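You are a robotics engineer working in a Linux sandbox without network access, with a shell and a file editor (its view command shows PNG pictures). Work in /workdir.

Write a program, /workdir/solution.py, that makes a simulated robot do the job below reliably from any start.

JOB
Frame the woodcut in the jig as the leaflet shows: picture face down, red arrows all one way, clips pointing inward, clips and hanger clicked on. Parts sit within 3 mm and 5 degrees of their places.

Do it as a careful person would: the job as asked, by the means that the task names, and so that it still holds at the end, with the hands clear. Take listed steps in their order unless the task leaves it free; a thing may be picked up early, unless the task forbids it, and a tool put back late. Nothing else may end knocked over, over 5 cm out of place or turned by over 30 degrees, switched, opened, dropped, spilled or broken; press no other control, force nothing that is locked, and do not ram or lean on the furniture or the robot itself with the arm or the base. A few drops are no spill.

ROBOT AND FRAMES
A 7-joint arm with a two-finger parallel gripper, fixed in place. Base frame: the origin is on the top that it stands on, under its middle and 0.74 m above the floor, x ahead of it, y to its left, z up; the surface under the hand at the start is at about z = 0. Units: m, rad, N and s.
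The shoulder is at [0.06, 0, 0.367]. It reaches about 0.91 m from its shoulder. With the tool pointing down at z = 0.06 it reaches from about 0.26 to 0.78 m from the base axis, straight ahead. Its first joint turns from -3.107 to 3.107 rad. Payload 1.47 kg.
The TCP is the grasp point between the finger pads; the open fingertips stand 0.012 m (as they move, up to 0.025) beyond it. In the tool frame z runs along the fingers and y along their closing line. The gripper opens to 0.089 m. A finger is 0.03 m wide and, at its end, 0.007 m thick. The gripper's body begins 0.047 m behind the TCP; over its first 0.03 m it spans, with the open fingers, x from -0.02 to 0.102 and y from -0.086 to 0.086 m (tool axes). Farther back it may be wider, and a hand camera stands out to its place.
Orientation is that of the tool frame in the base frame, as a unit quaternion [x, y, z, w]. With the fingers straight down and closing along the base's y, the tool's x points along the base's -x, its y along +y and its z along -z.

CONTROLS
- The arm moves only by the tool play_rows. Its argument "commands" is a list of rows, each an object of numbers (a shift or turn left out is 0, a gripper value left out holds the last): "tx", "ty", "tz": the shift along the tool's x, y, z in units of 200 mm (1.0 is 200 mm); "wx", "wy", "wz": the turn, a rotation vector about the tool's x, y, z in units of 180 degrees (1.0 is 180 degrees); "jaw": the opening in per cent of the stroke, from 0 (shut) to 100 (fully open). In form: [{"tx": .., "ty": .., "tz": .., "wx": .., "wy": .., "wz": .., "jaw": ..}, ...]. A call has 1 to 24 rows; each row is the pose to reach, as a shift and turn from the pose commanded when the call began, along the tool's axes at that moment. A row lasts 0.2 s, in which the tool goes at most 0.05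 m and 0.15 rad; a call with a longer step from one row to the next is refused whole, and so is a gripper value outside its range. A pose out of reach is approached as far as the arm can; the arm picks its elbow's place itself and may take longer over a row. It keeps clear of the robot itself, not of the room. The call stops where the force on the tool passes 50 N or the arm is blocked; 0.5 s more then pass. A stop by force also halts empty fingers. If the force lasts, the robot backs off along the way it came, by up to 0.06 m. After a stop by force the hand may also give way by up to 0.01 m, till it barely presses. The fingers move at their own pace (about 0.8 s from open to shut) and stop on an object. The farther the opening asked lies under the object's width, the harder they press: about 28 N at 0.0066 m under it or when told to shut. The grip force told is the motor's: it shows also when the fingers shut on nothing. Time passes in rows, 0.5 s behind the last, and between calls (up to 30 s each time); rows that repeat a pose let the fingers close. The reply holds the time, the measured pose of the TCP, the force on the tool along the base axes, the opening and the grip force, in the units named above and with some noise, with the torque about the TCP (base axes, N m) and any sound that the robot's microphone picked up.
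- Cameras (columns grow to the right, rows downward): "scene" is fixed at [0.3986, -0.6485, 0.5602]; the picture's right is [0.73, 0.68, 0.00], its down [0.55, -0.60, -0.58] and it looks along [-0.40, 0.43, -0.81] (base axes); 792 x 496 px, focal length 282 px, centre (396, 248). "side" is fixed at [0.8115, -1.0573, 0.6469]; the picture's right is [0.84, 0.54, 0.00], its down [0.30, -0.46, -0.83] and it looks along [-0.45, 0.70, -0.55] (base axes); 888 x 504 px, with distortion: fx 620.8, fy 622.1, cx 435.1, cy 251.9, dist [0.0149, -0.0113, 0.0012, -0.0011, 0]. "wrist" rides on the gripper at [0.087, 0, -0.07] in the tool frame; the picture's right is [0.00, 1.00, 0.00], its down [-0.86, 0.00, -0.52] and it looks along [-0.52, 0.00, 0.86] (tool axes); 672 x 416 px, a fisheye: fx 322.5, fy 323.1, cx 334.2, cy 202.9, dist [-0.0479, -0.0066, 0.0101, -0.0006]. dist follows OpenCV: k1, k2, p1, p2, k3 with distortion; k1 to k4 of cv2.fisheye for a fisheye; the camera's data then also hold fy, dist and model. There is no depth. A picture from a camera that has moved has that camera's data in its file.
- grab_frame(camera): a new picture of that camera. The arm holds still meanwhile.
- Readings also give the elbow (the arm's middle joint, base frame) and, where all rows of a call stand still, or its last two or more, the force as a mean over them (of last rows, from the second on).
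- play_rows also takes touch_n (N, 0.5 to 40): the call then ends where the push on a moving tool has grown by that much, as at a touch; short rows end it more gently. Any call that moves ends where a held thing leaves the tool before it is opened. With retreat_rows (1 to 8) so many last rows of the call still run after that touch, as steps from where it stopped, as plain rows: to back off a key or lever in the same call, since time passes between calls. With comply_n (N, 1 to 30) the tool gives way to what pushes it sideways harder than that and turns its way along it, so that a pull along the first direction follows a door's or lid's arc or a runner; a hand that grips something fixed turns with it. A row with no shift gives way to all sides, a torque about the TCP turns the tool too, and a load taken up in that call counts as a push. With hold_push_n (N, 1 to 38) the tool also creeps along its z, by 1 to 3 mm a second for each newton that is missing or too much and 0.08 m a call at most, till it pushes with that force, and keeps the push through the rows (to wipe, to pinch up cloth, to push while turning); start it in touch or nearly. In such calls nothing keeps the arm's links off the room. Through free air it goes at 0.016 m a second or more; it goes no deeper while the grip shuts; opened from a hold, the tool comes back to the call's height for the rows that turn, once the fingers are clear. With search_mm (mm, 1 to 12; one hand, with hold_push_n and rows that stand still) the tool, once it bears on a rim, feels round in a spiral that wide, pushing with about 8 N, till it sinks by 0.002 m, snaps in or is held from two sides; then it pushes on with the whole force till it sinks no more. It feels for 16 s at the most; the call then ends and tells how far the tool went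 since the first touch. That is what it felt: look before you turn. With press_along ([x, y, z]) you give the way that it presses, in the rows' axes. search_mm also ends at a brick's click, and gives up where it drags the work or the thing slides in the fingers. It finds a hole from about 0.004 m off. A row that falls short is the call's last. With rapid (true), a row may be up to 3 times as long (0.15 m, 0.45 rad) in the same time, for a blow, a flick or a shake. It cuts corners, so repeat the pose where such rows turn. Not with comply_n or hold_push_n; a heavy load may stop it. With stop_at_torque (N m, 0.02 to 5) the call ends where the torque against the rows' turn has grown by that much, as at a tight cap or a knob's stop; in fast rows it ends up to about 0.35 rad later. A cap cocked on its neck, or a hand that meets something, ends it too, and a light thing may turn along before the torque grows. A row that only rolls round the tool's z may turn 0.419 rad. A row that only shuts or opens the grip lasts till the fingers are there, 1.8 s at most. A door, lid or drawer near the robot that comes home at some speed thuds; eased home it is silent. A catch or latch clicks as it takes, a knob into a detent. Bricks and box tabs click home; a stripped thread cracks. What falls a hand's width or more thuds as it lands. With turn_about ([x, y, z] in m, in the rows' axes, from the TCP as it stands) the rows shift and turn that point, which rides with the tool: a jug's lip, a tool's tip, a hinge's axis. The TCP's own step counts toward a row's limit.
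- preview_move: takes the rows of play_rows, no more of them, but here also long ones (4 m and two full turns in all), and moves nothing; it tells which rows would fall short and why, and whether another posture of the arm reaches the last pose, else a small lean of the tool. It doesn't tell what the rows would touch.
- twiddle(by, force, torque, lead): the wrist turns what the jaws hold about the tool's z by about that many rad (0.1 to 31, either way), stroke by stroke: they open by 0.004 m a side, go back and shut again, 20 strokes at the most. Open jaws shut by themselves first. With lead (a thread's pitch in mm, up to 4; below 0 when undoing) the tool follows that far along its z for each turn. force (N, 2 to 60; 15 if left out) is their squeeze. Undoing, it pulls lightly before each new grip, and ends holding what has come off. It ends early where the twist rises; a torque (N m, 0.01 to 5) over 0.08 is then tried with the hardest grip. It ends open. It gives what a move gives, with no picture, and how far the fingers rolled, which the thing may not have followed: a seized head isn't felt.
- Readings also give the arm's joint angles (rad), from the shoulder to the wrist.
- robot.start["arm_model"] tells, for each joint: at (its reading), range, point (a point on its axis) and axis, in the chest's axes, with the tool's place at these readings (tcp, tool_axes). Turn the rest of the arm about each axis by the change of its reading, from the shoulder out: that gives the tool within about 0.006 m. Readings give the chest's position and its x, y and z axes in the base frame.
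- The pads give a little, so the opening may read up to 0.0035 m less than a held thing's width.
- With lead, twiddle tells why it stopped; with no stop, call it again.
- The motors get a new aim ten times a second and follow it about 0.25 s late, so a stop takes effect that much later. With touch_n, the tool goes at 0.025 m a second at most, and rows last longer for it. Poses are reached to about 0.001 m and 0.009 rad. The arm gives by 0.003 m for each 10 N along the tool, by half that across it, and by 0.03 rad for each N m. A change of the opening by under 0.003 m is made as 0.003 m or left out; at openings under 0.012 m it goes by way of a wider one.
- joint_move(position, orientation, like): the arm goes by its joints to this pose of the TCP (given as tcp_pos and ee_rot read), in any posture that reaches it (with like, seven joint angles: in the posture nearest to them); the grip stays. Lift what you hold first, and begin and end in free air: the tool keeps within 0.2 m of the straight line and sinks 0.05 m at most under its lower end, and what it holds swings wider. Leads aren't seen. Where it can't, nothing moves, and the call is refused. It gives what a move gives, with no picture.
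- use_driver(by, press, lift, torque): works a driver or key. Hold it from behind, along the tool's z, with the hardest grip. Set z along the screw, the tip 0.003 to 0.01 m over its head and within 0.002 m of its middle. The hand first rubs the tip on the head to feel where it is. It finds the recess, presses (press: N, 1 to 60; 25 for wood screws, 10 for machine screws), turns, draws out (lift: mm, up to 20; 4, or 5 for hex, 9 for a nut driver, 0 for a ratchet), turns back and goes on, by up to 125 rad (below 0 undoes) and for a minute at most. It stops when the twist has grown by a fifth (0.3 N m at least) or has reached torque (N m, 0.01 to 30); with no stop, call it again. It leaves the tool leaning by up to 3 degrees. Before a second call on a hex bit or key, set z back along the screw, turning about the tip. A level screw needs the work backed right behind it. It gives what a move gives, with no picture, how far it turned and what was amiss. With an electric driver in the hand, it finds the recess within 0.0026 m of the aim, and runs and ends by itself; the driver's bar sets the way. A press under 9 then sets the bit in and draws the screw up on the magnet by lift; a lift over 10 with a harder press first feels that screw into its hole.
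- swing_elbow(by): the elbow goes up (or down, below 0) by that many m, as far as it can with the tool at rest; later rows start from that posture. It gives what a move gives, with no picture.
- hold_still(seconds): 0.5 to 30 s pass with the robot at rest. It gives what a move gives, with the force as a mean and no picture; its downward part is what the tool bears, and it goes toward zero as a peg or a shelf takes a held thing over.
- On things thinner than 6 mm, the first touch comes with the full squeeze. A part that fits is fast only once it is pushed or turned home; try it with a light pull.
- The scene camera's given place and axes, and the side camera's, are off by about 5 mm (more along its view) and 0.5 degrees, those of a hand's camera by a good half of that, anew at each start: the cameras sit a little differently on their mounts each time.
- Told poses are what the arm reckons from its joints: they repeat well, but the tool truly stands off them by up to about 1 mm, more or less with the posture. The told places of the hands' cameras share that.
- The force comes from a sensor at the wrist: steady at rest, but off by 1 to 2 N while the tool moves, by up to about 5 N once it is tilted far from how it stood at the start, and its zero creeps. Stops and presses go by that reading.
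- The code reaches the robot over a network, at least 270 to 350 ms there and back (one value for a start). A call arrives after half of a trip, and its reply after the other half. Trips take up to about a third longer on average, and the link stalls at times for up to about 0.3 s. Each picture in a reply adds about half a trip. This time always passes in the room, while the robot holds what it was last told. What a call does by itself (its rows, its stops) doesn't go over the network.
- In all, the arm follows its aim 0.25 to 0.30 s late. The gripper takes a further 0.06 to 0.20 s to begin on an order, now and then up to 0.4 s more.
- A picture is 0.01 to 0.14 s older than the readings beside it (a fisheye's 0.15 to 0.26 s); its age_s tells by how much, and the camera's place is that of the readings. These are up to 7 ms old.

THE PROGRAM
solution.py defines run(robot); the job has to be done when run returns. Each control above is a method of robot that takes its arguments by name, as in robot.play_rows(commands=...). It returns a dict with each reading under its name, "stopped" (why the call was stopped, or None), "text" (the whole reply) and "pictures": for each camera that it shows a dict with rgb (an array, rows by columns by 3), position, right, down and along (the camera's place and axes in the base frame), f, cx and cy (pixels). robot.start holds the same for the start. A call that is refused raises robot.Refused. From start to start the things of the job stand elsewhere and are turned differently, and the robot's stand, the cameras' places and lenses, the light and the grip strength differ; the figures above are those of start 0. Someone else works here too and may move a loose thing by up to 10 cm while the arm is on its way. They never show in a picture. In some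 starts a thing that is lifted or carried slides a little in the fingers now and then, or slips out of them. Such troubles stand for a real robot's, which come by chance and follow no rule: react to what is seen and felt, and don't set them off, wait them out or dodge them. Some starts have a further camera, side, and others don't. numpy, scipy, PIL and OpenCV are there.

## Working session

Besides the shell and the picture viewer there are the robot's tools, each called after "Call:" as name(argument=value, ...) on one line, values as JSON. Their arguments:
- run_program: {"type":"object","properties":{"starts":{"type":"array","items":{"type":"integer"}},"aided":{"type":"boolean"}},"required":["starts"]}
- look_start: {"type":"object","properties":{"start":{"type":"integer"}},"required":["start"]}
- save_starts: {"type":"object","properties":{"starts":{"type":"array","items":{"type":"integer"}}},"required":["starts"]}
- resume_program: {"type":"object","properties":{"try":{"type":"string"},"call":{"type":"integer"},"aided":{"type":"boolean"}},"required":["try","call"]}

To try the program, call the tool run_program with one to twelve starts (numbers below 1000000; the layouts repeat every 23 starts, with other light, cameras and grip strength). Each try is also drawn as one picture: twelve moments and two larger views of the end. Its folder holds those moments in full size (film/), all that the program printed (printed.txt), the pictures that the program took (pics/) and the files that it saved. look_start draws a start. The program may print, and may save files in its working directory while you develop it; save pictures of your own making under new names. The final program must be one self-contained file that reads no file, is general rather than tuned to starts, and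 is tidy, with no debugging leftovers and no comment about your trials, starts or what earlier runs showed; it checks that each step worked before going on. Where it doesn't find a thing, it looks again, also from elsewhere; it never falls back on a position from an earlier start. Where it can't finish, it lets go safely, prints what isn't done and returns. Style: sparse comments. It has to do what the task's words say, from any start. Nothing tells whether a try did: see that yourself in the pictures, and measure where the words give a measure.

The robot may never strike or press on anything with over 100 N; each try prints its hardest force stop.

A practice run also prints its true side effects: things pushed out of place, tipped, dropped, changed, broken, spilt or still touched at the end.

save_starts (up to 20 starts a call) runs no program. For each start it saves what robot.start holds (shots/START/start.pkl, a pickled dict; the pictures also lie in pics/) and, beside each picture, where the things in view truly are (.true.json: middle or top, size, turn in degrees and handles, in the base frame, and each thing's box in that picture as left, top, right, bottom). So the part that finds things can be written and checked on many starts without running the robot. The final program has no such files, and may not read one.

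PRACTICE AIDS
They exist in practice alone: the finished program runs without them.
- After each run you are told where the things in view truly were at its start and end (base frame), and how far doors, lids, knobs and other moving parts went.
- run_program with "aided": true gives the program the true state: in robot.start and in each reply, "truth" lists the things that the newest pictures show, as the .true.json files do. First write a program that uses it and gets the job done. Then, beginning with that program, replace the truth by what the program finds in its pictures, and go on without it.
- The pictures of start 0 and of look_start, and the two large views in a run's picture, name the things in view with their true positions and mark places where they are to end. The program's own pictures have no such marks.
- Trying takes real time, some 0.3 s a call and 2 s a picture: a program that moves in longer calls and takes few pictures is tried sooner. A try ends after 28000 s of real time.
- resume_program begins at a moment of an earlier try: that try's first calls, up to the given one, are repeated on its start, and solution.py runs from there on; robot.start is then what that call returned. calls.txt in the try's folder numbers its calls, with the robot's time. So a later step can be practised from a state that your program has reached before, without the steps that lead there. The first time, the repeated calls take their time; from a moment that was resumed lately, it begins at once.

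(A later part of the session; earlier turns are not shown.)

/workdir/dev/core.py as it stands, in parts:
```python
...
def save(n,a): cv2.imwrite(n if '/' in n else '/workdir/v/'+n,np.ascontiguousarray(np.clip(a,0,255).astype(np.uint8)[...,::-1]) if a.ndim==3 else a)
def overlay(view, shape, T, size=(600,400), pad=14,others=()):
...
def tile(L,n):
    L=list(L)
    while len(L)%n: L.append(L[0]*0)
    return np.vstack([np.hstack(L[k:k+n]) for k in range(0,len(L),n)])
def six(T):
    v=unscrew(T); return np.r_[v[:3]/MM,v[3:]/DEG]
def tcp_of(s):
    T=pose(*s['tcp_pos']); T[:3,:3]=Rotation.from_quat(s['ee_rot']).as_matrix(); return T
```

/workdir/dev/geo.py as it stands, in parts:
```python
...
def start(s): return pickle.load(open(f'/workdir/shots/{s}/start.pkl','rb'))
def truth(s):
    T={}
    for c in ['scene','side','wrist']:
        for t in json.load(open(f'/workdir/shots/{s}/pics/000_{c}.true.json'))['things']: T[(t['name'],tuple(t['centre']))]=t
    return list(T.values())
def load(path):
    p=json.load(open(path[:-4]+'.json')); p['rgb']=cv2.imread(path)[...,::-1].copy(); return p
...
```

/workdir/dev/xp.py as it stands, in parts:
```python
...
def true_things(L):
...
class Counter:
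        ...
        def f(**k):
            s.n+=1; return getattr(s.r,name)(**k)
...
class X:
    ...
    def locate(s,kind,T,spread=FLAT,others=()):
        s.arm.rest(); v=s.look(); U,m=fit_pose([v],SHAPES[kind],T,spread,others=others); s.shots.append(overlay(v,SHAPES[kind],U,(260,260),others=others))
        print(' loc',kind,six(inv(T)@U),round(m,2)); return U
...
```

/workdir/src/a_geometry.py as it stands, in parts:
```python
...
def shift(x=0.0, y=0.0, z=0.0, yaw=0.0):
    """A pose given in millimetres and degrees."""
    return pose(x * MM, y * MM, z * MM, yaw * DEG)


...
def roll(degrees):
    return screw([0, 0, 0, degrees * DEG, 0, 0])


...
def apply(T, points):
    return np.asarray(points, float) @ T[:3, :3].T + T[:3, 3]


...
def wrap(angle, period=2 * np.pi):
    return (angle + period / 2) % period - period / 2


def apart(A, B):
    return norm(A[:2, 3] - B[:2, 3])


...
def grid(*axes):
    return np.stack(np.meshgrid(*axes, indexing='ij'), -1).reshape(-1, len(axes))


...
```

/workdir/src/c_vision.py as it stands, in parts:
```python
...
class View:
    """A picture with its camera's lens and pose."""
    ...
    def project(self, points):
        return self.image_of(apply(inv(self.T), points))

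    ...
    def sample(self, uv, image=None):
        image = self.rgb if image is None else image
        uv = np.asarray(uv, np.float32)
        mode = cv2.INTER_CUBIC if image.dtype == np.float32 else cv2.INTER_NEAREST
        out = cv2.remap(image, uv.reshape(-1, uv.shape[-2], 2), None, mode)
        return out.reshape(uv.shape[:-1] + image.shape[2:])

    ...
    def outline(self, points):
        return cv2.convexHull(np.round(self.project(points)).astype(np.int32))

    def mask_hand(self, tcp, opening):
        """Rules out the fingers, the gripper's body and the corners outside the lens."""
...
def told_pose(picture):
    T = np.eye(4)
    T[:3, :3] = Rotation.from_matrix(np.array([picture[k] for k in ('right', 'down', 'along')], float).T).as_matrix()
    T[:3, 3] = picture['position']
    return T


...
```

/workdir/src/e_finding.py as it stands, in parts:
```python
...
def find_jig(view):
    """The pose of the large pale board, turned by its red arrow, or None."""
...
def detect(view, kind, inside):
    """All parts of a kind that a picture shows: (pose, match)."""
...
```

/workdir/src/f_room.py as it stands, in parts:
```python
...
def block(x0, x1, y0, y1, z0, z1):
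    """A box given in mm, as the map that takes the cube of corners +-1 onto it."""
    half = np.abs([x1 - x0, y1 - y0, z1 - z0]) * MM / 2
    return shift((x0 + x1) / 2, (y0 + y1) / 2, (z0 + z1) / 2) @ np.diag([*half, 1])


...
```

```bash
cd /workdir; cat dev/xp.py dev/core.py dev/geo.py dev/d1.py solution.py
```

```text
import sys; sys.path.insert(0,'/workdir/dev')
from core import *
NAMES={'long frame rail':'long rail','short frame rail':'short rail','dovetail key':'key','acrylic pane':'pane','window mount':'mount','woodcut card':'card','backing board':'backing','frame clip':'clip','sawtooth hanger':'hanger'}
def true_things(L):
    out=[]
    for t in L:
        k=NAMES.get(t['name'])
        if not k: continue
        T=pose(*t['centre'][:2],t['foot_top_z'][0],t['yaw']*DEG)
        if 'rail' in k: T=T@shift(0,-3)
        if k=='clip': T=T@shift(yaw=90)@shift(-6.3)
        out.append((k,T))
    return out
class Counter:
    def __init__(s,r,n=0): s.r=r; s.n=n; s.start=r.start; s.Refused=r.Refused
    def __getattr__(s,name):
        def f(**k):
            s.n+=1; return getattr(s.r,name)(**k)
        return f
class X:
    def __init__(s,robot,resume=None):
        if resume:
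            s.__dict__.update(pickle.load(open(f'/workdir/dev/ck_{resume}.pkl','rb'))); s.robot=s.arm.robot=Counter(robot,s.n)
        else:
            s.robot=Counter(robot); s.arm=Arm(s.robot); s.M=inv(s.arm.tcp)@told_pose(robot.start['pictures']['wrist'])
            s.things=true_things(robot.start['truth']); s.placed=[]; s.B=np.eye(4); s.C=np.eye(4)
        s.shots=[]
    def ck(s,name):
        s.n=s.robot.n; s.arm.robot=None; pickle.dump({k:v for k,v in s.__dict__.items() if k not in('robot','shots')},open(f'/workdir/dev/ck_{name}.pkl','wb')); s.arm.robot=s.robot; print('CK',name,s.n)
    def say(s,tag):
        a=s.arm; r=a.state; e=six(inv(a.aim)@a.tcp)
        print(tag,'t',r['t'],'inJ',six(inv(s.J)@a.tcp)[:3] if hasattr(s,'J') else '','err',e,'F',r['contact_force'],'o',round(a.opening,1),r['grip_force'],(r['stopped'] or '')[11:150].replace('the force on the tool changed by as much as was asked; the commanded pose now lies on the row\'s line, as far along as the tool got','TOUCH'),{k:v for k,v in r.items() if not k.startswith('stopped') and k not in ('stopped','text','t','tcp_pos','ee_rot','contact_force','ft_torque','opening','grip_force','joint angles','elbow',"joints allow a turn about the tool's z of",'chest position','chest axes','truth','pictures','arm_model','mean force')} or '')
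    def look(s):
        g=s.robot.grab_frame(camera='wrist'); p=g['pictures']['wrist']; v=View(p,s.B@told_pose(p)@s.C); v.tcp=v.T@inv(s.M); v.reading=s.arm.tcp; v.opening=s.arm.opening
        v.mask_hand(v.tcp,s.arm.opening); s.truth=g.get('truth')
        e=six(inv(s.arm.tcp)@v.tcp)
        if hasattr(s,'J') and (np.abs(e[:3]).max()>0.7 or np.abs(e[3:]).max()>0.2): print('   pic-vs-reading',e)
        return v
    def side(s): s.robot.grab_frame(camera='side')
    def fly(s,T,z=0.12):
        a=s.arm
        if a.aim[2,3]<z-0.002: a.move(lifted(a.aim,(z-a.aim[2,3])/MM))
        U=lifted(T,max(0,z-T[2,3])/MM); Q=a.chain.postures(U)
        a.swing(U,min(Q,key=lambda q:abs(q[2])+abs(q[4])+0.05*abs(q[6]-a.state['joint angles'][6])))
        if T[2,3]<z: a.move(T)
    def settle(s,T,n=3,tol=0.3):
        a=s.arm; aim=T; E=[]
        for i in range(n):
            a.follow(between(a.aim,shift(3,3,5)@aim,0.01)+between(shift(3,3,5)@aim,aim,0.003))
            e=inv(T)@a.tcp; E.append(six(e)[[0,1,2,5]])
            if norm(e[:2,3])<tol*MM: break
            aim=aim@inv(e)
        print('  settle',*E)
    def calibrate(s,J):
        V=[]; a=s.arm
        for x,y,z,yaw,t in [(20,0,130,0,0),(0,20,130,90,0),(-20,0,130,180,0),(0,0,70,180,0)]:
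            s.fly(J@shift(x,y,z,yaw)@hand(t),0.07); R=[a.tcp]
            for k in range(3): a.rest(); R.append(a.tcp)
            print('drift',*[six(inv(R[-1])@r)[:3] for r in R[:-1]])
            V.append(s.look())
        A=np.vstack([np.c_[v.reading[:3,:3],np.eye(3)[:,:2]] for v in V]); y=np.concatenate([v.T[:3,3]-v.reading[:3,3] for v in V])
        c=np.linalg.lstsq(A,y,rcond=None)[0]; print('b',c*1000,(y-A@c)*1000)
        s.B=pose(-c[3],-c[4]); s.M[:3,3]=c[:3]; s.M[:3,:3]=Rotation.from_matrix([v.reading[:3,:3].T@v.T[:3,:3] for v in V]).mean().as_matrix()
        M0=s.M
        for v in V: v.tcp=s.B@v.T@inv(M0)
        def fit(M,J,free,reaches):
            x,m=fit_edges([(v,JIG,(lambda x,v=v:inv(v.tcp@screw(x[:6])@M)@J@screw(x[6:])),()) for v in V],np.array([.003]*3+[.006]*3+[.005,.005,.002,0.0,0.0,.02])*free,reaches)
            print('cal',x*1000,m); return screw(x[:6])@M,J@screw(x[6:])
        M,J=fit(M0,J,[1,1,1,1,1,0,1,1,0,0,0,1],(14,10,7,5,3,2))
        o=a.opening
        a.jaws(0); a.move(J@shift(0,0,8,180)@grip(0)); a.move(lifted(a.aim,-15),2,touch_n=3); J[2,3]=a.tcp[2,3]-fingertip(0)*MM; a.move(lifted(a.aim,60))
        M,J=fit(M,J,[1,1,1,1,1,0,1,1,0,0,0,1],(3,2))
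        for v in V: v.valid[:]=1
        x,m=fit_edges([(v,FINGER,(lambda x,k=k:inv(M)@pose(x[0],x[1]+k*x[2],x[3],x[4])@shift(0,k*o/2,fingertip(o),90-90*k)),()) for v in V for k in (1,-1)],[.001]*4+[.01],(4,3,2,1.5))
        print('fingers',x*1000,m)
        M=pose(yaw=-x[4])@M; J=J@pose(yaw=x[4])
        for v in V: v.T=v.tcp@M; v.mask_hand(v.tcp,o)
        s.M,s.J=fit(M,J,[1,1,1,1,1,0,1,1,0,0,0,1],(4,3,2,1.5)); s.C=inv(M0)@s.M; print(six(s.M),six(s.J))
    def locate(s,kind,T,spread=FLAT,others=()):
        s.arm.rest(); v=s.look(); U,m=fit_pose([v],SHAPES[kind],T,spread,others=others); s.shots.append(overlay(v,SHAPES[kind],U,(260,260),others=others))
        print(' loc',kind,six(inv(T)@U),round(m,2)); return U
    def done(s):
        if s.shots: save('./fits.png',tile(s.shots[-18:],6))
    def tr(s,kind):
        for t in s.truth or []:
            for k,T in true_things([t]):
                if k==kind and apart(T,s.J)<0.15: print('  truth',k,six(inv(s.J)@T)[[0,1,5]],t['foot_top_z'],t['centre'][2],t['tilt'])
def grip(opening,tilt=0): return hand(tilt)@shift(-15*np.sign(tilt),0,-fingertip(opening))

INHAND=(2*MM,1*MM,2*MM,1*DEG,3*DEG,1*DEG)
def rail(s,kind,T,slot,turn):
    a=s.arm; G=shift(0,0,12,turn)@grip(22)
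    a.jaws(48); s.fly(lifted(T@G,70),0.1); T=s.locate(kind,T)
    a.move(T@G,4,touch_n=5); a.jaws(0)
    a.move(lifted(a.aim,50))
    T=s.locate(kind,a.tcp@inv(G),INHAND); H=inv(a.tcp)@T
    P=lambda y,z:s.J@slot@shift(0,y,z)@inv(H)
    y=-3 if kind=='short rail' else 0
    s.fly(P(y,40),0.11); a.move(P(y,26)); a.move(P(y,11),4,touch_n=6); a.move(P(-.4,11)); 
    a.move(P(-.4,-3),2,touch_n=6); s.say('placed')
    a.jaws(30); a.move(lifted(a.aim,60)); s.placed.append((SHAPES[kind],s.locate(kind,s.J@slot,(2*MM,2*MM,1*MM,0,0,2*DEG),[(JIG,s.J)]+s.placed)))
def key(s,T,slot):
    a=s.arm; G=shift(0,0,11)@grip(10); kind='key'
    a.jaws(30); s.fly(lifted(T@G,40),0.1); T=s.locate(kind,T)
    a.move(T@G,4,touch_n=5); a.jaws(0)
    a.move(lifted(a.aim,50))
    T=s.locate(kind,a.tcp@inv(G),INHAND); H=inv(a.tcp)@T
    P=lambda z:s.J@slot@shift(0,0,z)@inv(H)
    s.fly(P(40),0.11); a.move(P(25)); a.move(P(10),2,touch_n=3); s.say('touch')
    if (inv(s.J)@a.tcp@H)[2,3]>14*MM:
        a.follow([a.aim]*3,hold_push_n=10,search_mm=3); s.say('search')
    a.jaws(18); a.move(lifted(a.aim,25)); a.jaws(0)
    a.move(s.J@slot@shift(0,0,18)@grip(0),2,touch_n=35); s.say('push'); a.move(lifted(a.aim,50))
def lay(s,kind,H,t,yaw=0):
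    a=s.arm
    Q=lambda z,t:s.J@shift(yaw=yaw)@shift(-74,0,z)@pitch(-t)@shift(74)@inv(H)
    s.fly(Q(38,t),0.11); a.move(Q(25,t)); s.say('hover')
    a.move(Q(0,t),2,touch_n=3); s.say('in'); print('  sheet',six(inv(s.J@shift(yaw=yaw))@a.tcp@H@shift(-74)))
    a.jaws(66); a.move(lifted(a.aim,60)); a.rest(); s.look(); s.tr(kind)
    a.jaws(0); a.move(s.J@shift(45,0,32,yaw)@grip(0)); a.move(lifted(a.aim,-25),2,touch_n=3); print('  top',six(inv(s.J)@a.tcp@shift(z=fingertip(a.opening)))[2]); a.move(lifted(a.aim,50))

def upgrade(s):
    a=s.arm; m=Mover.__new__(Mover); m.__dict__.update(a.__dict__); m.chain.low[3]=0.72
    if not hasattr(m,'furniture'):
        D=dict(s.things)
        m.furniture=[s.J@LEAFLET,*(s.J@blocks_of(JIG)),s.J@block(-98,98,-53,53,0,29),D['mount']@block(-50,50,-135,135,-12,-1),D['backing']@block(-48,48,-38,38,-12,-1)]
        m.things=[Thing(k,T) for k,T in s.things if k in('card','backing','clip')]; m.held=m.hold=None
    s.arm=m; return m

def pivot_path(alpha,c,L=148,drag=30):
    out=[]; t=85
    def room(t,phi): return L*np.sin(phi*DEG)+70*np.cos(t*DEG)-118*np.sin(t*DEG)
    while room(t,90-t+alpha)<28: t-=1
    phi0=90-t+alpha
    for u in np.linspace(0,1,25):
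        phi=phi0+(5-phi0)*u
        t=min(t,85*(1-u)**.7)
        while room(t,phi)<28: t-=1
        out.append(shift(-L*np.cos(phi*DEG)-drag*u**.7,0,L*np.sin(phi*DEG))@hand(t)@pose(*-c))
    return np.array(out),phi0
def flip(s,t1):
    a=s.arm; kind='card'; th=[t for t in a.things if t.kind==kind][0]
    a.jaws(72); a.travel(lifted(th.T@shift(20)@grip(58),90)); th.T=T=s.locate(kind,th.T,(3*MM,3*MM,.3*MM,0,0,5*DEG))
    c=np.array([-7,0,fingertip(58)-8])*MM
    G=shift(74,0,1.25)@hand(-t1)@pose(*-c)
    q,_=a.posture([lifted(T@G,40),T@G]); print(q,a.hand_room([T@G],72))
    a.travel(lifted(T@G,40),q); a.move(T@G,3,touch_n=4); s.say('down'); a.jaws(0); s.say('shut')
    a.held=th; a.hold=inv(G); a.move(lifted(a.aim,50))
    path,phi0=pivot_path(90-t1,c); print('phi0',phi0,c*1000)
    best=[]
    for x,y,yaw in grid(np.arange(-300,451,50),np.arange(-300,101,50),np.arange(0,360,45)):
        S=s.J@shift(x,y,-9,yaw)
        if not .35<norm(S[:2,3])<.62: continue
        if distances((S@block(-195,15,-45,45,5,30))[None,None],a.obstacles()[1:],30)[0]<25: continue
        if a.hand_room(S@path[[0,6,12,16]],58).min()<20: continue
        q,cost=a.posture([lifted(S@path[0],25),*(S@path[::4])])
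        if q is not None: best.append((cost,x,y,yaw,q))
        if len(best)>12: break
    best.sort(key=lambda b:b[0]); print(len(best),best[0]); _,x,y,yaw,q=best[0]; S=s.J@shift(x,y,-9,yaw)
    a.travel(lifted(S@path[0],25),q); s.say('swung'); s.side()
    U=s.locate(kind,a.tcp@a.hold,INHAND)
    a.move(S@path[0]); 
    for k in range(6):
        if a.follow([S@P for P in path[1+4*k:5+4*k]]): s.say('stop'); return
        s.say(f'pivot{k}')
    T=S@shift(-30-74,0,6.5,0)@pitch(5)@shift(yaw=180)@roll(0)
    T=s.locate(kind,T,(5*MM,1*MM,2*MM,1*DEG,2*DEG,1*DEG)); print('hold',six(inv(hand())@inv(a.hold)), six(inv(a.tcp)@T))
    a.move(lifted(a.aim,-10),2,touch_n=3); s.say('table'); a.jaws(66); a.held=a.hold=None; a.move(lifted(a.aim,50))
    th.T=S@shift(-30-74,0,0,180)
    a.travel(lifted(th.T@shift(20)@grip(58),90)); th.T=T=s.locate(kind,th.T,(5*MM,5*MM,.1*MM,0,0,5*DEG)); s.ck('flipped')

def lay2(s,th,H,support,yaw):
    """H: hand->sheet with the gripped end at +x"""
    a=s.arm; tips=apply(inv(H),grid([-15,15],[0],[fingertip(58)])*MM)/MM
    t=max(np.degrees(np.arcsin((23.5-support-p[2])/(p[0]+74))) for p in tips); print('angle',t)
    Q=lambda z:s.J@shift(yaw=yaw)@shift(-74,0,z)@pitch(-t)@shift(74)@inv(H)
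    a.travel(Q(45)); T=s.locate(th.kind,a.tcp@a.hold,INHAND); H=H@inv(a.hold)@inv(a.tcp)@T if norm(H-a.hold)<1e-9 else inv(a.tcp)@T@shift(yaw=180)
    a.move(Q(25)); a.move(Q(support),2,touch_n=3); s.say('in'); print('  sheet',six(inv(s.J@shift(yaw=yaw))@a.tcp@H@shift(-74)))
    a.jaws(66); a.held=a.hold=None; a.things.remove(th); a.move(lifted(a.aim,60)); a.rest(); s.look(); s.tr(th.kind)
    a.jaws(0); a.move(s.J@shift(45,0,32,yaw)@grip(0)); a.move(lifted(a.aim,-25),2,touch_n=3); print('  top',six(inv(s.J)@a.tcp@shift(z=fingertip(a.opening)))[2]); a.move(lifted(a.aim,50))
def card(s):
    a=s.arm; kind='card'; th=[t for t in a.things if t.kind==kind][0]; T=find(s,th,20,5)
    G=shift(59,0,0)@grip(58)
    a.jaws(66); a.move(lifted(T@G,8)); a.move(lifted(T@G,-5),2,touch_n=3); s.say('table'); a.jaws(0); s.say('shut')
    print(a.move(lifted(a.aim,30))); a.held=th; a.hold=inv(G)
    lay2(s,th,a.hold,14.6,180); s.ck('card')
    kind='backing'; th=[t for t in a.things if t.kind==kind][0]; G=shift(-63,0,-2,180)@grip(58)
    a.jaws(72); a.travel(lifted(th.T@shift(-20,0,0,180)@grip(58),90)); th.T=T=s.locate(kind,th.T,(3*MM,3*MM,1*MM,0,0,5*DEG))
    a.move(lifted(T@G,20)); a.move(T@G,3,touch_n=4); s.say('down'); a.jaws(0); a.move(lifted(a.aim,50)); a.held=th; a.hold=inv(G)
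    lay2(s,th,a.hold@shift(yaw=180),17.1,180); s.ck('backing')

def find(s,th,reach=10,turn=8,others=()):
    s.arm.rest(); v=s.look(); U,m=locate(v,th.shape,th.T,reach,turn,others); s.shots.append(overlay(v,th.shape,U,(260,260),others=others))
    print(' find',th.kind,six(inv(th.T)@U),round(m,2)); th.T=U; return U
def clip(s,th,slot):
    a=s.arm; G=shift(0,0,3,180)@grip(13); kind='clip'
    a.jaws(32); a.travel(lifted(th.T@G,40)); T=find(s,th,5,15)
    a.move(T@G,4,touch_n=5); a.jaws(0); s.say('shut'); a.move(lifted(a.aim,40)); a.held=th; a.hold=inv(G)
    P=lambda z:s.J@slot@shift(0,0,z)@inv(a.hold)
    a.travel(P(50)); a.hold=inv(a.tcp)@s.locate(kind,a.tcp@a.hold,(2*MM,1*MM,2*MM,1*DEG,3*DEG,5*DEG))
    a.move(P(32)); a.move(P(21),2,touch_n=3); s.say('touch'); print('  z',six(inv(s.J@slot)@a.tcp@a.hold))
    a.follow([a.aim]*3,hold_push_n=15,search_mm=3); s.say('search'); print('  z',six(inv(s.J@slot)@a.tcp@a.hold)); print(a.state['text'][-300:])
    a.jaws(24); a.held=a.hold=None; a.move(lifted(a.aim,35)); th.T=s.J@slot@shift(0,0,22); find(s,th,3,15); s.tr('clip')
def hanger(s):
    a=s.arm; kind='hanger'; p=s.robot.grab_frame(camera='side')['pictures']['side']; import geo
    th=Thing(kind,pose(*geo.onplane(p,[316,283],.005)[:2],0,heading(s.J))); a.things.append(th)
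    a.jaws(32); a.travel(lifted(th.T@grip(10),60)); T=find(s,th,15,180); G=shift(0,0,1.5)@grip(10)
    a.travel(lifted(th.T@G,40)); T=find(s,th,3,5)
    a.move(T@G,4,touch_n=5); a.jaws(0); s.say('shut'); a.move(lifted(a.aim,40)); a.held=th; a.hold=inv(G)
    slot=shift(0,8.2)
    P=lambda z:s.J@slot@shift(0,0,z)@inv(a.hold)
    a.travel(P(50)); a.hold=inv(a.tcp)@s.locate(kind,a.tcp@a.hold,INHAND)
    B=Thing('backing',s.J@shift(0,0,17.5)); find(s,B,2,2); slot=inv(s.J)@B.T@shift(0,8.2,-17.5)
    a.move(P(31)); a.move(P(19),2,touch_n=3); s.say('touch'); print('  z',six(inv(s.J@slot)@a.tcp@a.hold))
    a.follow([a.aim]*3,hold_push_n=15,search_mm=3); s.say('search'); print('  z',six(inv(s.J@slot)@a.tcp@a.hold)); print(a.state['text'][-300:])
    a.jaws(22); a.held=a.hold=None; a.move(lifted(a.aim,35)); th.T=s.J@slot@shift(0,0,20.5); find(s,th,3,5)
import glob,os
for _f in sorted(glob.glob('/workdir/src/[a-z]_*.py')): exec(compile(open(_f).read(),_f,'exec'))
import pickle
np.set_printoptions(precision=2,suppress=True,linewidth=170)
def save(n,a): cv2.imwrite(n if '/' in n else '/workdir/v/'+n,np.ascontiguousarray(np.clip(a,0,255).astype(np.uint8)[...,::-1]) if a.ndim==3 else a)
def overlay(view, shape, T, size=(600,400), pad=14,others=()):
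    _,uv,_=model_edges(view,shape,inv(view.T)@T,[(s,inv(view.T)@U) for s,U in others])
    h, w = view.rgb.shape[:2]
    lo = np.clip(uv.min(0) - pad, 0, [w - 20, h - 20]).astype(int); hi = np.clip(uv.max(0) + pad, 20, [w, h]).astype(int)
    scale = min(size[0] / (hi[0] - lo[0]), size[1] / (hi[1] - lo[1]))
    a = cv2.resize(view.rgb[lo[1]:hi[1], lo[0]:hi[0]], None, fx=scale, fy=scale, interpolation=cv2.INTER_CUBIC).clip(0, 255).astype(np.uint8)
    for p in (uv - lo + 0.5) * scale - 0.5: cv2.circle(a, tuple(np.round(p * 16).astype(int).tolist()), 16, (0, 255, 0), -1, cv2.LINE_AA, 4)
    o = np.zeros((size[1], size[0], 3), np.uint8); a = a[:size[1], :size[0]]; o[:a.shape[0], :a.shape[1]] = a
    return o
def tile(L,n):
    L=list(L)
    while len(L)%n: L.append(L[0]*0)
    return np.vstack([np.hstack(L[k:k+n]) for k in range(0,len(L),n)])
def six(T):
    v=unscrew(T); return np.r_[v[:3]/MM,v[3:]/DEG]
def tcp_of(s):
    T=pose(*s['tcp_pos']); T[:3,:3]=Rotation.from_quat(s['ee_rot']).as_matrix(); return T
import numpy as np, cv2, pickle, json
def axes(p): return np.array([p['right'],p['down'],p['along']],float)
def project(p,X):
    X=np.asarray(X,float); c=(X-np.asarray(p['position']))@axes(p).T
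    fy=p.get('fy',p['f'])
    if p.get('model')=='fisheye':
        r=np.hypot(c[...,0],c[...,1])+1e-12; th=np.arctan2(r,c[...,2]); k=p['dist']
        d=th*(1+k[0]*th**2+k[1]*th**4+k[2]*th**6+k[3]*th**8)/r
        x,y=c[...,0]*d,c[...,1]*d
    else:
        x,y=c[...,0]/c[...,2],c[...,1]/c[...,2]
        if 'dist' in p:
            k1,k2,p1,p2,k3=p['dist']; r2=x*x+y*y; g=1+k1*r2+k2*r2*r2+k3*r2**3
            x,y=x*g+2*p1*x*y+p2*(r2+2*x*x),y*g+p1*(r2+2*y*y)+2*p2*x*y
    return np.stack([x*p['f']+p['cx'],y*fy+p['cy']],-1)
def ray(p,uv):
    uv=np.asarray(uv,float); x=(uv[...,0]-p['cx'])/p['f']; y=(uv[...,1]-p['cy'])/p.get('fy',p['f'])
    if p.get('model')=='fisheye':
        d=np.hypot(x,y)+1e-12; th=d.copy(); k=p['dist']
        for _ in range(20): th=d/(1+k[0]*th**2+k[1]*th**4+k[2]*th**6+k[3]*th**8)
        c=np.stack([x/d*np.sin(th),y/d*np.sin(th),np.cos(th)],-1)
    else:
        if 'dist' in p:
            k1,k2,p1,p2,k3=p['dist']; x0,y0=x,y
            for _ in range(10):
                r2=x*x+y*y; g=1+k1*r2+k2*r2*r2+k3*r2**3
                x,y=(x0-2*p1*x*y-p2*(r2+2*x*x))/g,(y0-p1*(r2+2*y*y)-2*p2*x*y)/g
        c=np.stack([x,y,np.ones_like(x)],-1); c/=np.linalg.norm(c,axis=-1,keepdims=True)
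    return c@axes(p)
def onplane(p,uv,z=0):
    d=ray(p,uv); o=np.asarray(p['position']); return o+d*((z-o[2])/d[...,2])[...,None]
def tri(obs):
    A=np.zeros((3,3)); b=np.zeros(3)
    for p,uv in obs:
        d=ray(p,uv); M=np.eye(3)-np.outer(d,d); A+=M; b+=M@np.asarray(p['position'])
    return np.linalg.solve(A,b)
def ortho(p,cx,cy,w,h,z=0,res=0.001,yaw=0):
    u=(np.arange(int(w/res))+.5)*res-w/2; v=h/2-(np.arange(int(h/res))+.5)*res
    U,V=np.meshgrid(u,v); c,s=np.cos(yaw),np.sin(yaw)
    X=np.stack([cx+c*U-s*V,cy+s*U+c*V,np.full_like(U,z)],-1)
    m=project(p,X).astype(np.float32)
    m[((X-np.asarray(p['position']))@np.asarray(p['along']))<0]=-10
    return cv2.remap(p['rgb'],m[...,0],m[...,1],cv2.INTER_CUBIC)
def start(s): return pickle.load(open(f'/workdir/shots/{s}/start.pkl','rb'))
def truth(s):
    T={}
    for c in ['scene','side','wrist']:
        for t in json.load(open(f'/workdir/shots/{s}/pics/000_{c}.true.json'))['things']: T[(t['name'],tuple(t['centre']))]=t
    return list(T.values())
def load(path):
    p=json.load(open(path[:-4]+'.json')); p['rgb']=cv2.imread(path)[...,::-1].copy(); return p
def save(n,a): cv2.imwrite(n,np.ascontiguousarray(a[...,::-1]) if a.ndim==3 else a)
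from core import *
from xp import true_things
import geo,json,time,sys
JS=pickle.load(open('jigs.pkl','rb'))
R={}; tt=0
for k in range(int(sys.argv[1]),int(sys.argv[2])):
    s=geo.start(k); v=View(s['pictures']['wrist']); v.mask_hand(tcp_of(s),88.7); J=JS[k]
    Jf=find_jig(View(s['pictures']['scene'])); e=six(inv(J)@Jf) if Jf is not None else None
    if e is None or np.abs(e).max()>6: print('jig',k,e)
    for B in [J@block(-126,126,-81,81,-9,9),J@shift(0,190,-9)@roll(60)@block(-214,214,0,312,-2,2),STAND[0]]:
        P=apply(B,grid(*[np.linspace(-1,1,9)]*3)); P=P[apply(inv(v.T),P)[:,2]>0.02]
        if len(P): cv2.fillConvexPoly(v.valid,v.outline(P),0)
    def inside(p):
        q=apply(inv(J),p); return (np.abs(q[...,0])<.59)&(q[...,1]>-.39)&(q[...,1]<.2)
    TT=true_things(geo.truth(k))
    for kind in SHAPES:
        t0=time.time(); F=detect(v,kind,inside); tt+=time.time()-t0; hit=set()
        for T,m,sc in F:
            near=[(i,U) for i,(kk,U) in enumerate(TT) if kk==kind and apart(T,U)<.012]
            if near:
                i,U=near[0]; hit.add(i); e=six(inv(U)@T); per=180 if kind in('key','pane','mount','card') else 360; e[5]=wrap(e[5],per)
                R.setdefault(kind,[]).append(('T',k,m,sc,e[[0,1,2,5]]))
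            else: R.setdefault(kind,[]).append(('F',k,m,sc,six(inv(J)@T)[:2]))
        for i,(kk,U) in enumerate(TT):
            if kk==kind and i not in hit:
                uv=v.project(apply(U,SHAPES[kind].corners))
                if v.sample(uv,v.valid).min()>0 and norm(U[:2,3]-v.T[:2,3])<1.2*v.T[2,3]: R.setdefault(kind,[]).append(('M',k,0,0,six(inv(J)@U)[:2]))
print('time',tt)
for kind,L in R.items():
    T=[r for r in L if r[0]=='T']; F=sorted([r for r in L if r[0]=='F'],key=lambda r:-r[2])
    print('==',kind,len(T),'match',np.percentile([r[2] for r in T],[0,10,50]) if T else '','score',np.percentile([r[3] for r in T],[0,10,50]) if T else '','err',np.percentile(np.abs([r[4] for r in T]),90,axis=0) if T else '')
    print('  badpose',[(r[1],round(r[2],2),r[4].round().tolist()) for r in T if np.abs(r[4][:3]).max()>5 or abs(r[4][3])>12])
    print('  false',len(F),[(r[1],round(float(r[2]),2),round(float(r[3]),2),r[4].round().tolist()) for r in F[:5]])
    print('  missed',[(r[1],r[4].round().tolist()) for r in L if r[0]=='M'])
import sys; sys.path.insert(0,'/workdir/dev')
from core import *
import time
def run(robot):
    a=Looker(robot); t=time.time()
    a.find_and_calibrate(); V=[]
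    for v in a.viewpoints(240):
        v.rgb=v.rgb.astype(np.uint8); V.append(v.__dict__)
    pickle.dump((a.jig,V),open('survey.pkl','wb')); print(len(V),a.state['t'],time.time()-t)
```

```bash
cd /workdir; cat dev/pics.py; ls runs/017_start5/pics | head -50; cat runs/017_start5/printed.txt | head; cat runs/017_start5/calls.txt | cut -c1-160 | head -50; python3 - <<'E'
import sys; sys.path.insert(0,'dev')
import geo
for k in (0,5,8):
    for t in geo.truth(k):
        if 'leaf' in t['name'] or 'jig' in t['name']: print(k,t)
E
```

```text
from core import *
import glob,sys
G=sorted(glob.glob(f'../runs/{sys.argv[1]}/pics/*[et].png')); print(len(G))
H=[cv2.imread(G[int(k)])[...,::-1] for k in sys.argv[2:]]
H=[cv2.resize(h,(560,347),interpolation=cv2.INTER_AREA) for h in H]
for h,k in zip(H,sys.argv[2:]): cv2.putText(h,G[int(k)].split('/')[-1][:3],(2,14),0,.5,(255,255,0))
save('a.png',tile(H,3))
000_scene.json
000_scene.png
000_side.json
000_side.png
000_wrist.json
000_wrist.png
005_wrist.json
005_wrist.png
009_wrist.json
009_wrist.png
012_wrist.json
012_wrist.png
016_wrist.json
016_wrist.png
019_wrist.json
019_wrist.png
024_wrist.json
024_wrist.png
028_wrist.json
028_wrist.png
032_wrist.json
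032_wrist.png
035_wrist.json
035_wrist.png
041_wrist.json
041_wrist.png
046_wrist.json
046_wrist.png
050_wrist.json
050_wrist.png
054_wrist.json
054_wrist.png
057_wrist.json
057_wrist.png
066_wrist.json
066_wrist.png
070_wrist.json
070_wrist.png
074_wrist.json
074_wrist.png
078_wrist.json
078_wrist.png
083_wrist.json
083_wrist.png
087_wrist.json
087_wrist.png
091_wrist.json
091_wrist.png
097_wrist.json
097_wrist.png
match 0.3752113584071284
match 0.37577151389253705
match 0.8237479795726429
cal 0.824761783090198 [-1.44 -0.22  0.77  0.85  3.11] [ 3.41  1.6   0.15 -0.38  0.27 -0.05] [-4.8  -0.59 -0.32  0.    0.   -0.83]
13 167.9 81.0768723487854
1 1.7 s play_rows
2 5.0 s joint_move
3 6.3 s hold_still
4 6.6 s grab_frame
5 10.0 s joint_move
6 11.4 s hold_still
7 11.7 s grab_frame
8 14.7 s joint_move
9 16.1 s hold_still
10 16.4 s grab_frame
11 17.9 s joint_move
12 19.2 s hold_still
13 19.6 s grab_frame
14 21.4 s hold_still
15 21.7 s grab_frame
16 23.8 s play_rows
17 28.3 s joint_move
18 29.7 s hold_still
19 30.0 s grab_frame
20 33.3 s joint_move
21 34.7 s hold_still
22 35.0 s grab_frame
23 38.0 s joint_move
24 39.4 s hold_still
25 39.7 s grab_frame
26 41.2 s joint_move
27 42.6 s hold_still
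28 42.9 s grab_frame
29 47.3 s play_rows
30 54.0 s joint_move
31 55.4 s hold_still
32 55.7 s grab_frame
33 57.7 s play_rows
34 64.4 s joint_move
35 65.8 s hold_still
36 66.1 s grab_frame
37 73.0 s joint_move
38 74.3 s hold_still
39 74.7 s grab_frame
40 77.7 s joint_move
41 79.0 s hold_still
42 79.4 s grab_frame
43 80.9 s joint_move
44 82.3 s hold_still
45 82.6 s grab_frame
46 85.0 s play_rows
47 86.1 s play_rows
48 88.6 s play_rows
49 90.2 s play_rows
50 93.4 s joint_move
```

```bash
cd /workdir/dev; cat > c2.py <<'E'
from core import *
import geo
P=[geo.load(f'../runs/017_start5/pics/{n}_wrist.png') for n in ('005','009','012','016')]
J,_=pickle.load(open('../runs/017_start5/survey.pkl','rb'))
V=[View(p) for p in P]
s=geo.start(5); M=inv(tcp_of(s))@told_pose(s['pictures']['wrist'])
for v in V: v.tcp=v.T@inv(M); v.mask_hand(v.tcp,88.7)
J0=find_jig(View(s['pictures']['scene'])); print(six(inv(J)@J0))
J1,m=locate(V[0],JIG,J0,20,4); print(six(inv(J)@J1),m)
save('a.png',tile([overlay(v,JIG,J1,(600,400)) for v in V],2))
E
python3 c2.py
```

```text
[   0.88    4.58    0.32   -0.     -0.   -179.17]
[  6.62   4.27   0.32   0.     0.   180.  ] 0.464693418070735
```

View /workdir/v/a.png

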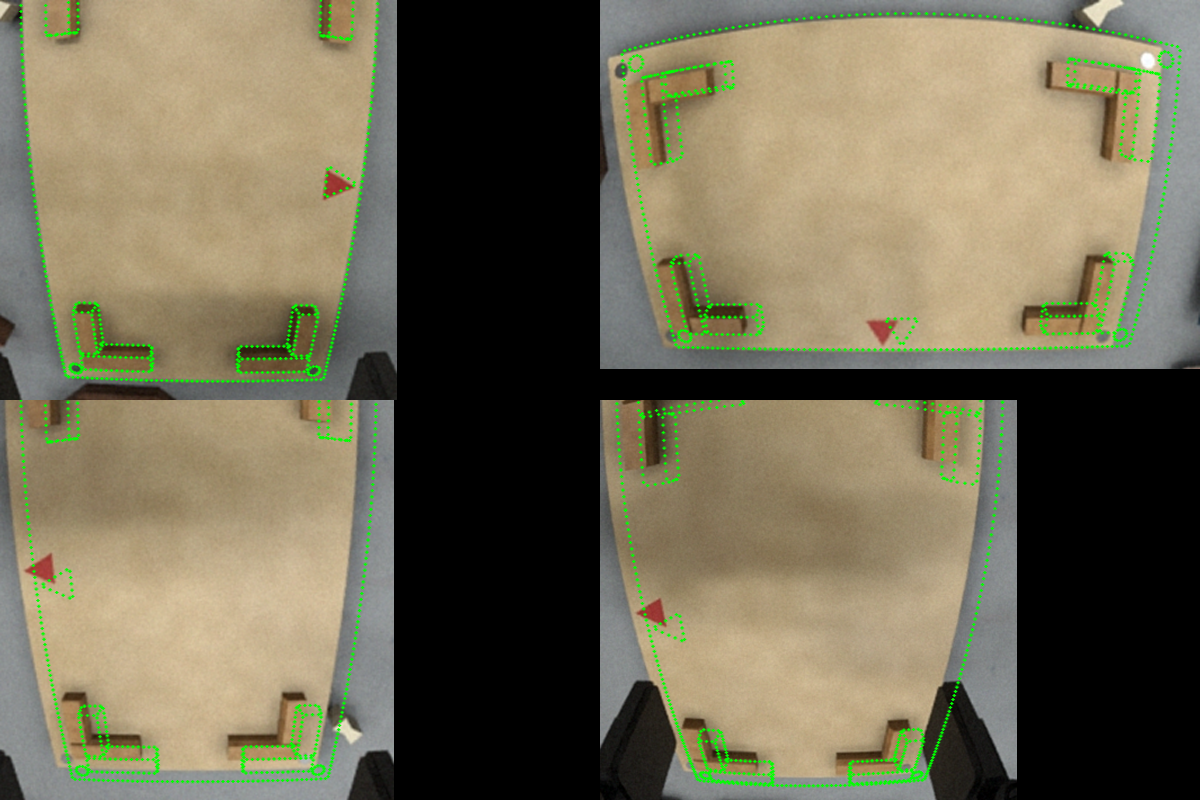

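```bash
cd /workdir/dev; cat > d2.py <<'E'
from core import *
from xp import true_things
import geo,time,sys
def load(k):
    J,D=pickle.load(open(f'../runs/017_start{k}/survey.pkl','rb')); V=[]
    if k==5: J=J@shift(yaw=180)
    for d in D:
        v=View.__new__(View); v.__dict__.update(d); v.rgb=v.rgb.astype(np.float32); V.append(v)
        for B in [J@block(-126,126,-81,81,-9,9),J@shift(0,190,-9)@roll(60)@block(-214,214,0,312,-2,2),STAND[0]]:
            P=apply(B,grid(*[np.linspace(-1,1,9)]*3)); P=P[apply(inv(v.T),P)[:,2]>0.02]
            if len(P): cv2.fillConvexPoly(v.valid,v.outline(P),0)
    return J,V
if __name__=='__main__':
  names=set()
  for k in range(26):
    for t in geo.truth(k): names.add(t['name'])
  print(names)
  out={}
  for k in map(int,sys.argv[1:]):
    J,V=load(k)
    def inside(p):
        x,y,_=np.moveaxis(apply(inv(J),p)/MM,-1,0); return (np.abs(x)<590)&(y>-395)&(y<np.where(np.abs(x)<215,190,300))
    out[k]=[(i,kind,T,m,sc) for i,v in enumerate(V) for kind in SHAPES for T,m,sc in detect(v,kind,inside)]
    pickle.dump(out[k],open(f'det{k}.pkl','wb'))
E
(python3 d2.py 1 3 5 8 > /tmp/o1 &  python3 d2.py 10 13 17 18 >/tmp/o2; wait); cat /tmp/o1
cat > d3.py <<'E'
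from core import *
from xp import true_things
import geo
R={}
for k in (1,3,5,8,10,13,17,18):
    D=pickle.load(open(f'det{k}.pkl','rb')); TT=true_things(geo.truth(k))
    for j,(kind,U) in enumerate(TT):
        c=[(m,sc,wrap(six(inv(U)@T)[5],180 if kind in('key','pane','mount','card') else 360),six(inv(U)@T)[2]) for i,kk,T,m,sc in D if kk==kind and apart(T,U)<.008]
        c.sort(reverse=True); R.setdefault(kind,[[],[]])[0].append((k,len(c),*(np.round(c[0],2) if c else [0,0,0,0])))
    for i,kind,T,m,sc in D:
        if not any(kk==kind and apart(T,U)<.02 for kk,U in TT):
            on=[kk for kk,U in TT if np.all(np.abs(apply(inv(U),T[:3,3])[:2])<np.abs(SHAPES[kk].corners).max(0)[:2]+.01)]
            R.setdefault(kind,[[],[]])[1].append((round(float(m),2),round(float(sc),2),k,on))
for kind,(T,F) in R.items():
    print('==',kind,len(T)); T=np.array(T).reshape(-1,6)
    if len(T): print(' worst',[r.tolist() for r in T[np.argsort(T[:,2])[:4]]],'minscore',np.sort(T[:,3])[:4],'yaw',np.sort(np.abs(T[:,4]))[-3:],'z',np.sort(np.abs(T[:,5]))[-3:])
    F.sort(key=lambda f:-f[0]); print(' false on',[f for f in F if f[3]][:6]); print(' false free',[f[:3] for f in F if not f[3]][:12 if kind!='hanger' else 30])
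E
python3 d3.py
```

```text
{'backing board', 'dovetail key', 'window mount', 'acrylic pane', 'frame clip', 'long frame rail', 'short frame rail', 'woodcut card'}
== long rail 16
 worst [[3.0, 2.0, 0.51, 0.78, -0.28, 0.0], [1.0, 3.0, 0.72, 0.86, 0.49, 0.0], [1.0, 3.0, 0.73, 0.79, -0.14, 0.0], [3.0, 3.0, 0.74, 0.46, 0.17, 0.0]] minscore [0.46 0.62 0.66 0.73] yaw [0.49 0.5  0.53] z [0. 0. 0.]
 false on [(0.66, 0.43, 17, ['short rail']), (0.64, 0.39, 18, ['short rail']), (0.63, 0.4, 3, ['short rail']), (0.63, 0.41, 13, ['short rail']), (0.63, 0.43, 17, ['short rail']), (0.62, 0.41, 5, ['short rail'])]
 false free [(0.41, 0.34, 5), (0.33, 0.31, 5), (0.33, 0.41, 5), (0.26, 0.41, 5), (0.26, 0.4, 5), (0.25, 0.37, 17), (0.24, 0.39, 8), (0.24, 0.28, 8), (0.23, 0.41, 3), (0.23, 0.14, 10), (0.23, 0.36, 13), (0.23, 0.18, 13)]
== short rail 16
 worst [[1.0, 3.0, 0.69, 0.72, -0.08, 0.0], [3.0, 5.0, 0.71, 0.81, 0.39, 0.0], [8.0, 5.0, 0.77, 0.7, -0.38, 0.0], [1.0, 5.0, 0.8, 0.76, 0.48, 0.0]] minscore [0.22 0.3  0.55 0.7 ] yaw [0.48 0.62 0.7 ] z [0. 0. 0.]
 false on [(0.76, 0.54, 13, ['long rail']), (0.61, 0.73, 17, ['long rail']), (0.59, 0.75, 5, ['long rail']), (0.56, 0.81, 17, ['long rail']), (0.56, 0.81, 17, ['long rail']), (0.55, 0.77, 10, ['long rail'])]
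 false free [(0.33, 0.56, 3), (0.29, 0.18, 10), (0.28, 0.36, 17), (0.27, 0.57, 3), (0.25, 0.33, 3), (0.25, 0.11, 5), (0.23, 0.13, 18), (0.2, 0.34, 1), (0.2, 0.4, 17), (0.2, 0.3, 17), (0.19, 0.27, 13), (0.18, 0.11, 5)]
== key 32
 worst [[1.0, 3.0, 0.61, 0.76, 0.74, 0.0], [17.0, 2.0, 0.68, 0.8, -0.29, 0.0], [13.0, 4.0, 0.7, 0.8, 4.55, 0.0], [1.0, 5.0, 0.72, 0.94, -2.99, 0.0]] minscore [0.4  0.72 0.74 0.74] yaw [3.54 4.15 4.55] z [0. 0. 0.]
 false on [(0.56, 0.2, 17, ['card']), (0.54, 1.0, 17, ['card']), (0.5, 0.64, 10, ['card']), (0.47, 0.55, 8, ['card']), (0.46, 0.15, 5, ['mount']), (0.46, 0.55, 8, ['card'])]
 false free [(0.4, 0.24, 8), (0.34, 0.2, 18), (0.33, 0.18, 1), (0.28, 0.22, 3), (0.23, 0.29, 5), (0.21, 0.14, 17), (0.18, 0.17, 18), (0.17, 0.16, 17), (0.15, 0.16, 17), (0.12, 0.18, 18), (0.07, 0.2, 18), (0.06, 0.11, 10)]
== pane 8
 worst [[8.0, 1.0, 0.2, 0.16, -88.96, -12.0], [18.0, 2.0, 0.55, 0.34, 0.27, 0.0], [3.0, 2.0, 0.56, 0.21, 0.06, 0.0], [5.0, 2.0, 0.6, 0.31, -0.0, -12.0]] minscore [0.16 0.21 0.22 0.26] yaw [ 0.45  0.48 88.96] z [ 0. 12. 12.]
 false on [(0.96, 0.37, 17, ['card']), (0.92, 0.27, 1, ['card']), (0.89, 0.32, 1, ['card']), (0.7, 0.26, 5, ['pane']), (0.7, 0.3, 18, ['card']), (0.69, 0.3, 17, ['pane'])]
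 false free [(0.39, 0.15, 17), (0.38, 0.19, 3), (0.38, 0.12, 5), (0.32, 0.18, 13), (0.31, 0.18, 3), (0.29, 0.28, 3), (0.29, 0.17, 18), (0.28, 0.15, 17), (0.26, 0.21, 5), (0.26, 0.25, 5), (0.26, 0.11, 18), (0.25, 0.22, 5)]
== mount 8
 worst [[1.0, 5.0, 0.74, 0.52, 0.11, 0.0], [5.0, 3.0, 0.79, 0.53, -0.1, 0.0], [3.0, 6.0, 0.81, 0.51, -0.05, 0.0], [10.0, 5.0, 0.82, 0.51, 0.34, 0.0]] minscore [0.45 0.51 0.51 0.51] yaw [0.37 0.44 0.78] z [0. 0. 0.]
 false on [(0.54, 0.2, 10, ['mount']), (0.52, 0.23, 1, ['mount']), (0.48, 0.24, 8, ['mount']), (0.43, 0.23, 10, ['mount']), (0.43, 0.33, 10, ['mount']), (0.41, 0.33, 13, ['mount'])]
 false free [(0.51, 0.12, 8), (0.48, 0.12, 1), (0.37, 0.17, 3), (0.35, 0.18, 13), (0.35, 0.23, 17), (0.34, 0.18, 8), (0.33, 0.17, 8), (0.33, 0.17, 13), (0.33, 0.17, 13), (0.33, 0.18, 13), (0.32, 0.17, 3), (0.32, 0.18, 5)]
== card 8
 worst [[5.0, 4.0, 0.75, 0.9, 0.04, 0.0], [3.0, 5.0, 0.81, 0.91, -0.0, 0.0], [10.0, 5.0, 0.82, 0.91, 0.19, 0.0], [17.0, 2.0, 0.83, 0.89, -0.03, 0.0]] minscore [0.84 0.89 0.9  0.91] yaw [0.31 0.41 0.56] z [0. 0. 0.]
 false on [(0.81, 0.15, 18, ['pane']), (0.79, 0.15, 18, ['pane']), (0.79, 0.15, 18, ['pane']), (0.77, 0.11, 8, ['pane']), (0.76, 0.13, 13, ['pane']), (0.73, 0.14, 3, ['pane'])]
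 false free [(0.48, 0.29, 17), (0.47, 0.3, 13), (0.43, 0.28, 18), (0.43, 0.28, 18), (0.43, 0.28, 18), (0.42, 0.28, 18), (0.39, 0.28, 18), (0.38, 0.28, 18), (0.34, 0.28, 10), (0.32, 0.27, 17), (0.29, 0.27, 13), (0.26, 0.28, 8)]
== backing 8
 worst [[3.0, 5.0, 0.72, 0.93, -0.15, 0.0], [5.0, 6.0, 0.77, 0.44, 0.14, 0.0], [1.0, 6.0, 0.78, 0.93, -0.11, 0.0], [8.0, 5.0, 0.79, 0.92, 0.27, 0.0]] minscore [0.44 0.7  0.83 0.92] yaw [0.24 0.27 0.38] z [0. 0. 0.]
 false on [(0.41, 0.17, 5, ['short rail']), (0.4, 0.11, 18, ['mount']), (0.4, 0.11, 18, ['mount']), (0.39, 0.18, 5, ['mount']), (0.39, 0.17, 17, ['mount']), (0.39, 0.17, 17, ['mount'])]
 false free [(0.28, 0.36, 5), (0.28, 0.28, 10), (0.28, 0.28, 10), (0.28, 0.31, 10), (0.26, 0.28, 17), (0.26, 0.3, 18), (0.24, 0.29, 1), (0.23, 0.29, 5), (0.23, 0.19, 10), (0.23, 0.27, 18), (0.22, 0.28, 18), (0.21, 0.11, 5)]
== clip 32
 worst [[1.0, 4.0, 0.67, 0.64, 2.34, 0.0], [1.0, 6.0, 0.75, 0.6, -0.69, 0.0], [3.0, 4.0, 0.77, 0.65, 4.51, 0.0], [5.0, 6.0, 0.78, 0.7, 3.61, 0.0]] minscore [0.44 0.53 0.57 0.59] yaw [3.4  3.61 4.51] z [0. 0. 0.]
 false on [(0.5, 0.11, 17, ['key']), (0.41, 0.15, 10, ['key']), (0.28, 0.11, 17, ['key']), (0.27, 0.11, 17, ['key']), (0.25, 0.11, 17, ['key']), (0.23, 0.12, 13, ['backing'])]
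 false free [(0.18, 0.1, 5)]
== hanger 0
 false on [(0.57, 0.64, 8, ['mount']), (0.51, 0.49, 3, ['long rail']), (0.51, 0.92, 5, ['mount']), (0.5, 0.69, 5, ['backing']), (0.5, 0.79, 18, ['card']), (0.49, 0.79, 8, ['card'])]
 false free [(0.9, 0.82, 18), (0.87, 0.9, 8), (0.83, 0.95, 8), (0.82, 0.74, 13), (0.8, 0.86, 5), (0.77, 0.84, 5), (0.77, 0.92, 8), (0.77, 0.56, 13), (0.74, 0.78, 18), (0.71, 0.91, 10), (0.7, 0.7, 17), (0.7, 0.79, 18), (0.69, 0.83, 17), (0.69, 0.72, 18), (0.68, 0.69, 1), (0.68, 0.93, 5), (0.68, 0.77, 13), (0.68, 0.83, 17), (0.67, 0.78, 3), (0.66, 0.73, 5), (0.66, 0.77, 18), (0.65, 0.73, 1), (0.64, 0.78, 10), (0.62, 0.69, 1), (0.62, 0.66, 13), (0.61, 0.82, 3), (0.6, 0.87, 1), (0.6, 0.64, 18), (0.59, 0.71, 3), (0.58, 0.75, 8)]
```

```bash
cd /workdir/dev; cat > d4.py <<'E'
from d2 import *
def ortho(v,T,w,h,res=1.0,z=0):
    P=grid(np.arange(-h/2,h/2,res)[::-1],np.arange(-w/2,w/2,res),[z])[:,[1,0,2]]*MM
    return v.sample(v.project(apply(T,P)).reshape(int(round(h/res)),-1,2))
L=[]
for k in (1,3,5,8,10,13,17,18):
    J,V=load(k); TT=dict(true_things(geo.truth(k))); T=TT['mount']
    def q(v):
        uv=v.project(apply(T,grid([-74,0,74],[-120,0,120],[0])*MM)); return v.sample(uv,v.valid).sum()-norm(v.T[:2,3]-T[:2,3])
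    V.sort(key=q)
    L.append(ortho(V[-1],T,200,300,0.8,3))
    print(k,six(inv(T)@TT['pane'])[[0,1,2,5]],six(inv(T)@TT['card'])[[0,1,2,5]],six(inv(T)@TT['backing'])[[0,1,2,5]])
save('a.png',tile(L,4))
E
python3 d4.py
```

```text
1 [  0.86 -89.8    0.     0.  ] [-0.17 90.52  0.    0.  ] [502.88 -43.56   0.    13.  ]
3 [ -0.3  -89.99   0.     0.  ] [ 0.3  89.99  0.    0.  ] [554.33 -83.31   0.   -25.  ]
5 [  0.24 -89.94   0.     0.  ] [-0.24 89.94  0.    0.  ] [532.04  32.3    0.    24.  ]
8 [  0.33 -90.55   0.     0.  ] [-1.01 89.82  0.    0.  ] [532.67 165.06   0.     2.  ]
10 [ -0.49 -90.14   0.     0.  ] [-0.07 89.31  0.    0.  ] [522.98 185.22   0.    -8.  ]
13 [  0.84 -89.37   0.     0.  ] [-0.08 90.03  0.    0.  ] [539.39  50.18   0.   -33.  ]
17 [  0. -90.   0.   0.] [ 0. 90.  0.  0.] [507.  25.   0. -28.]
18 [  0. -90.   0.   0.] [ 0. 90.  0.  0.] [483.  52.   0. -25.]
```

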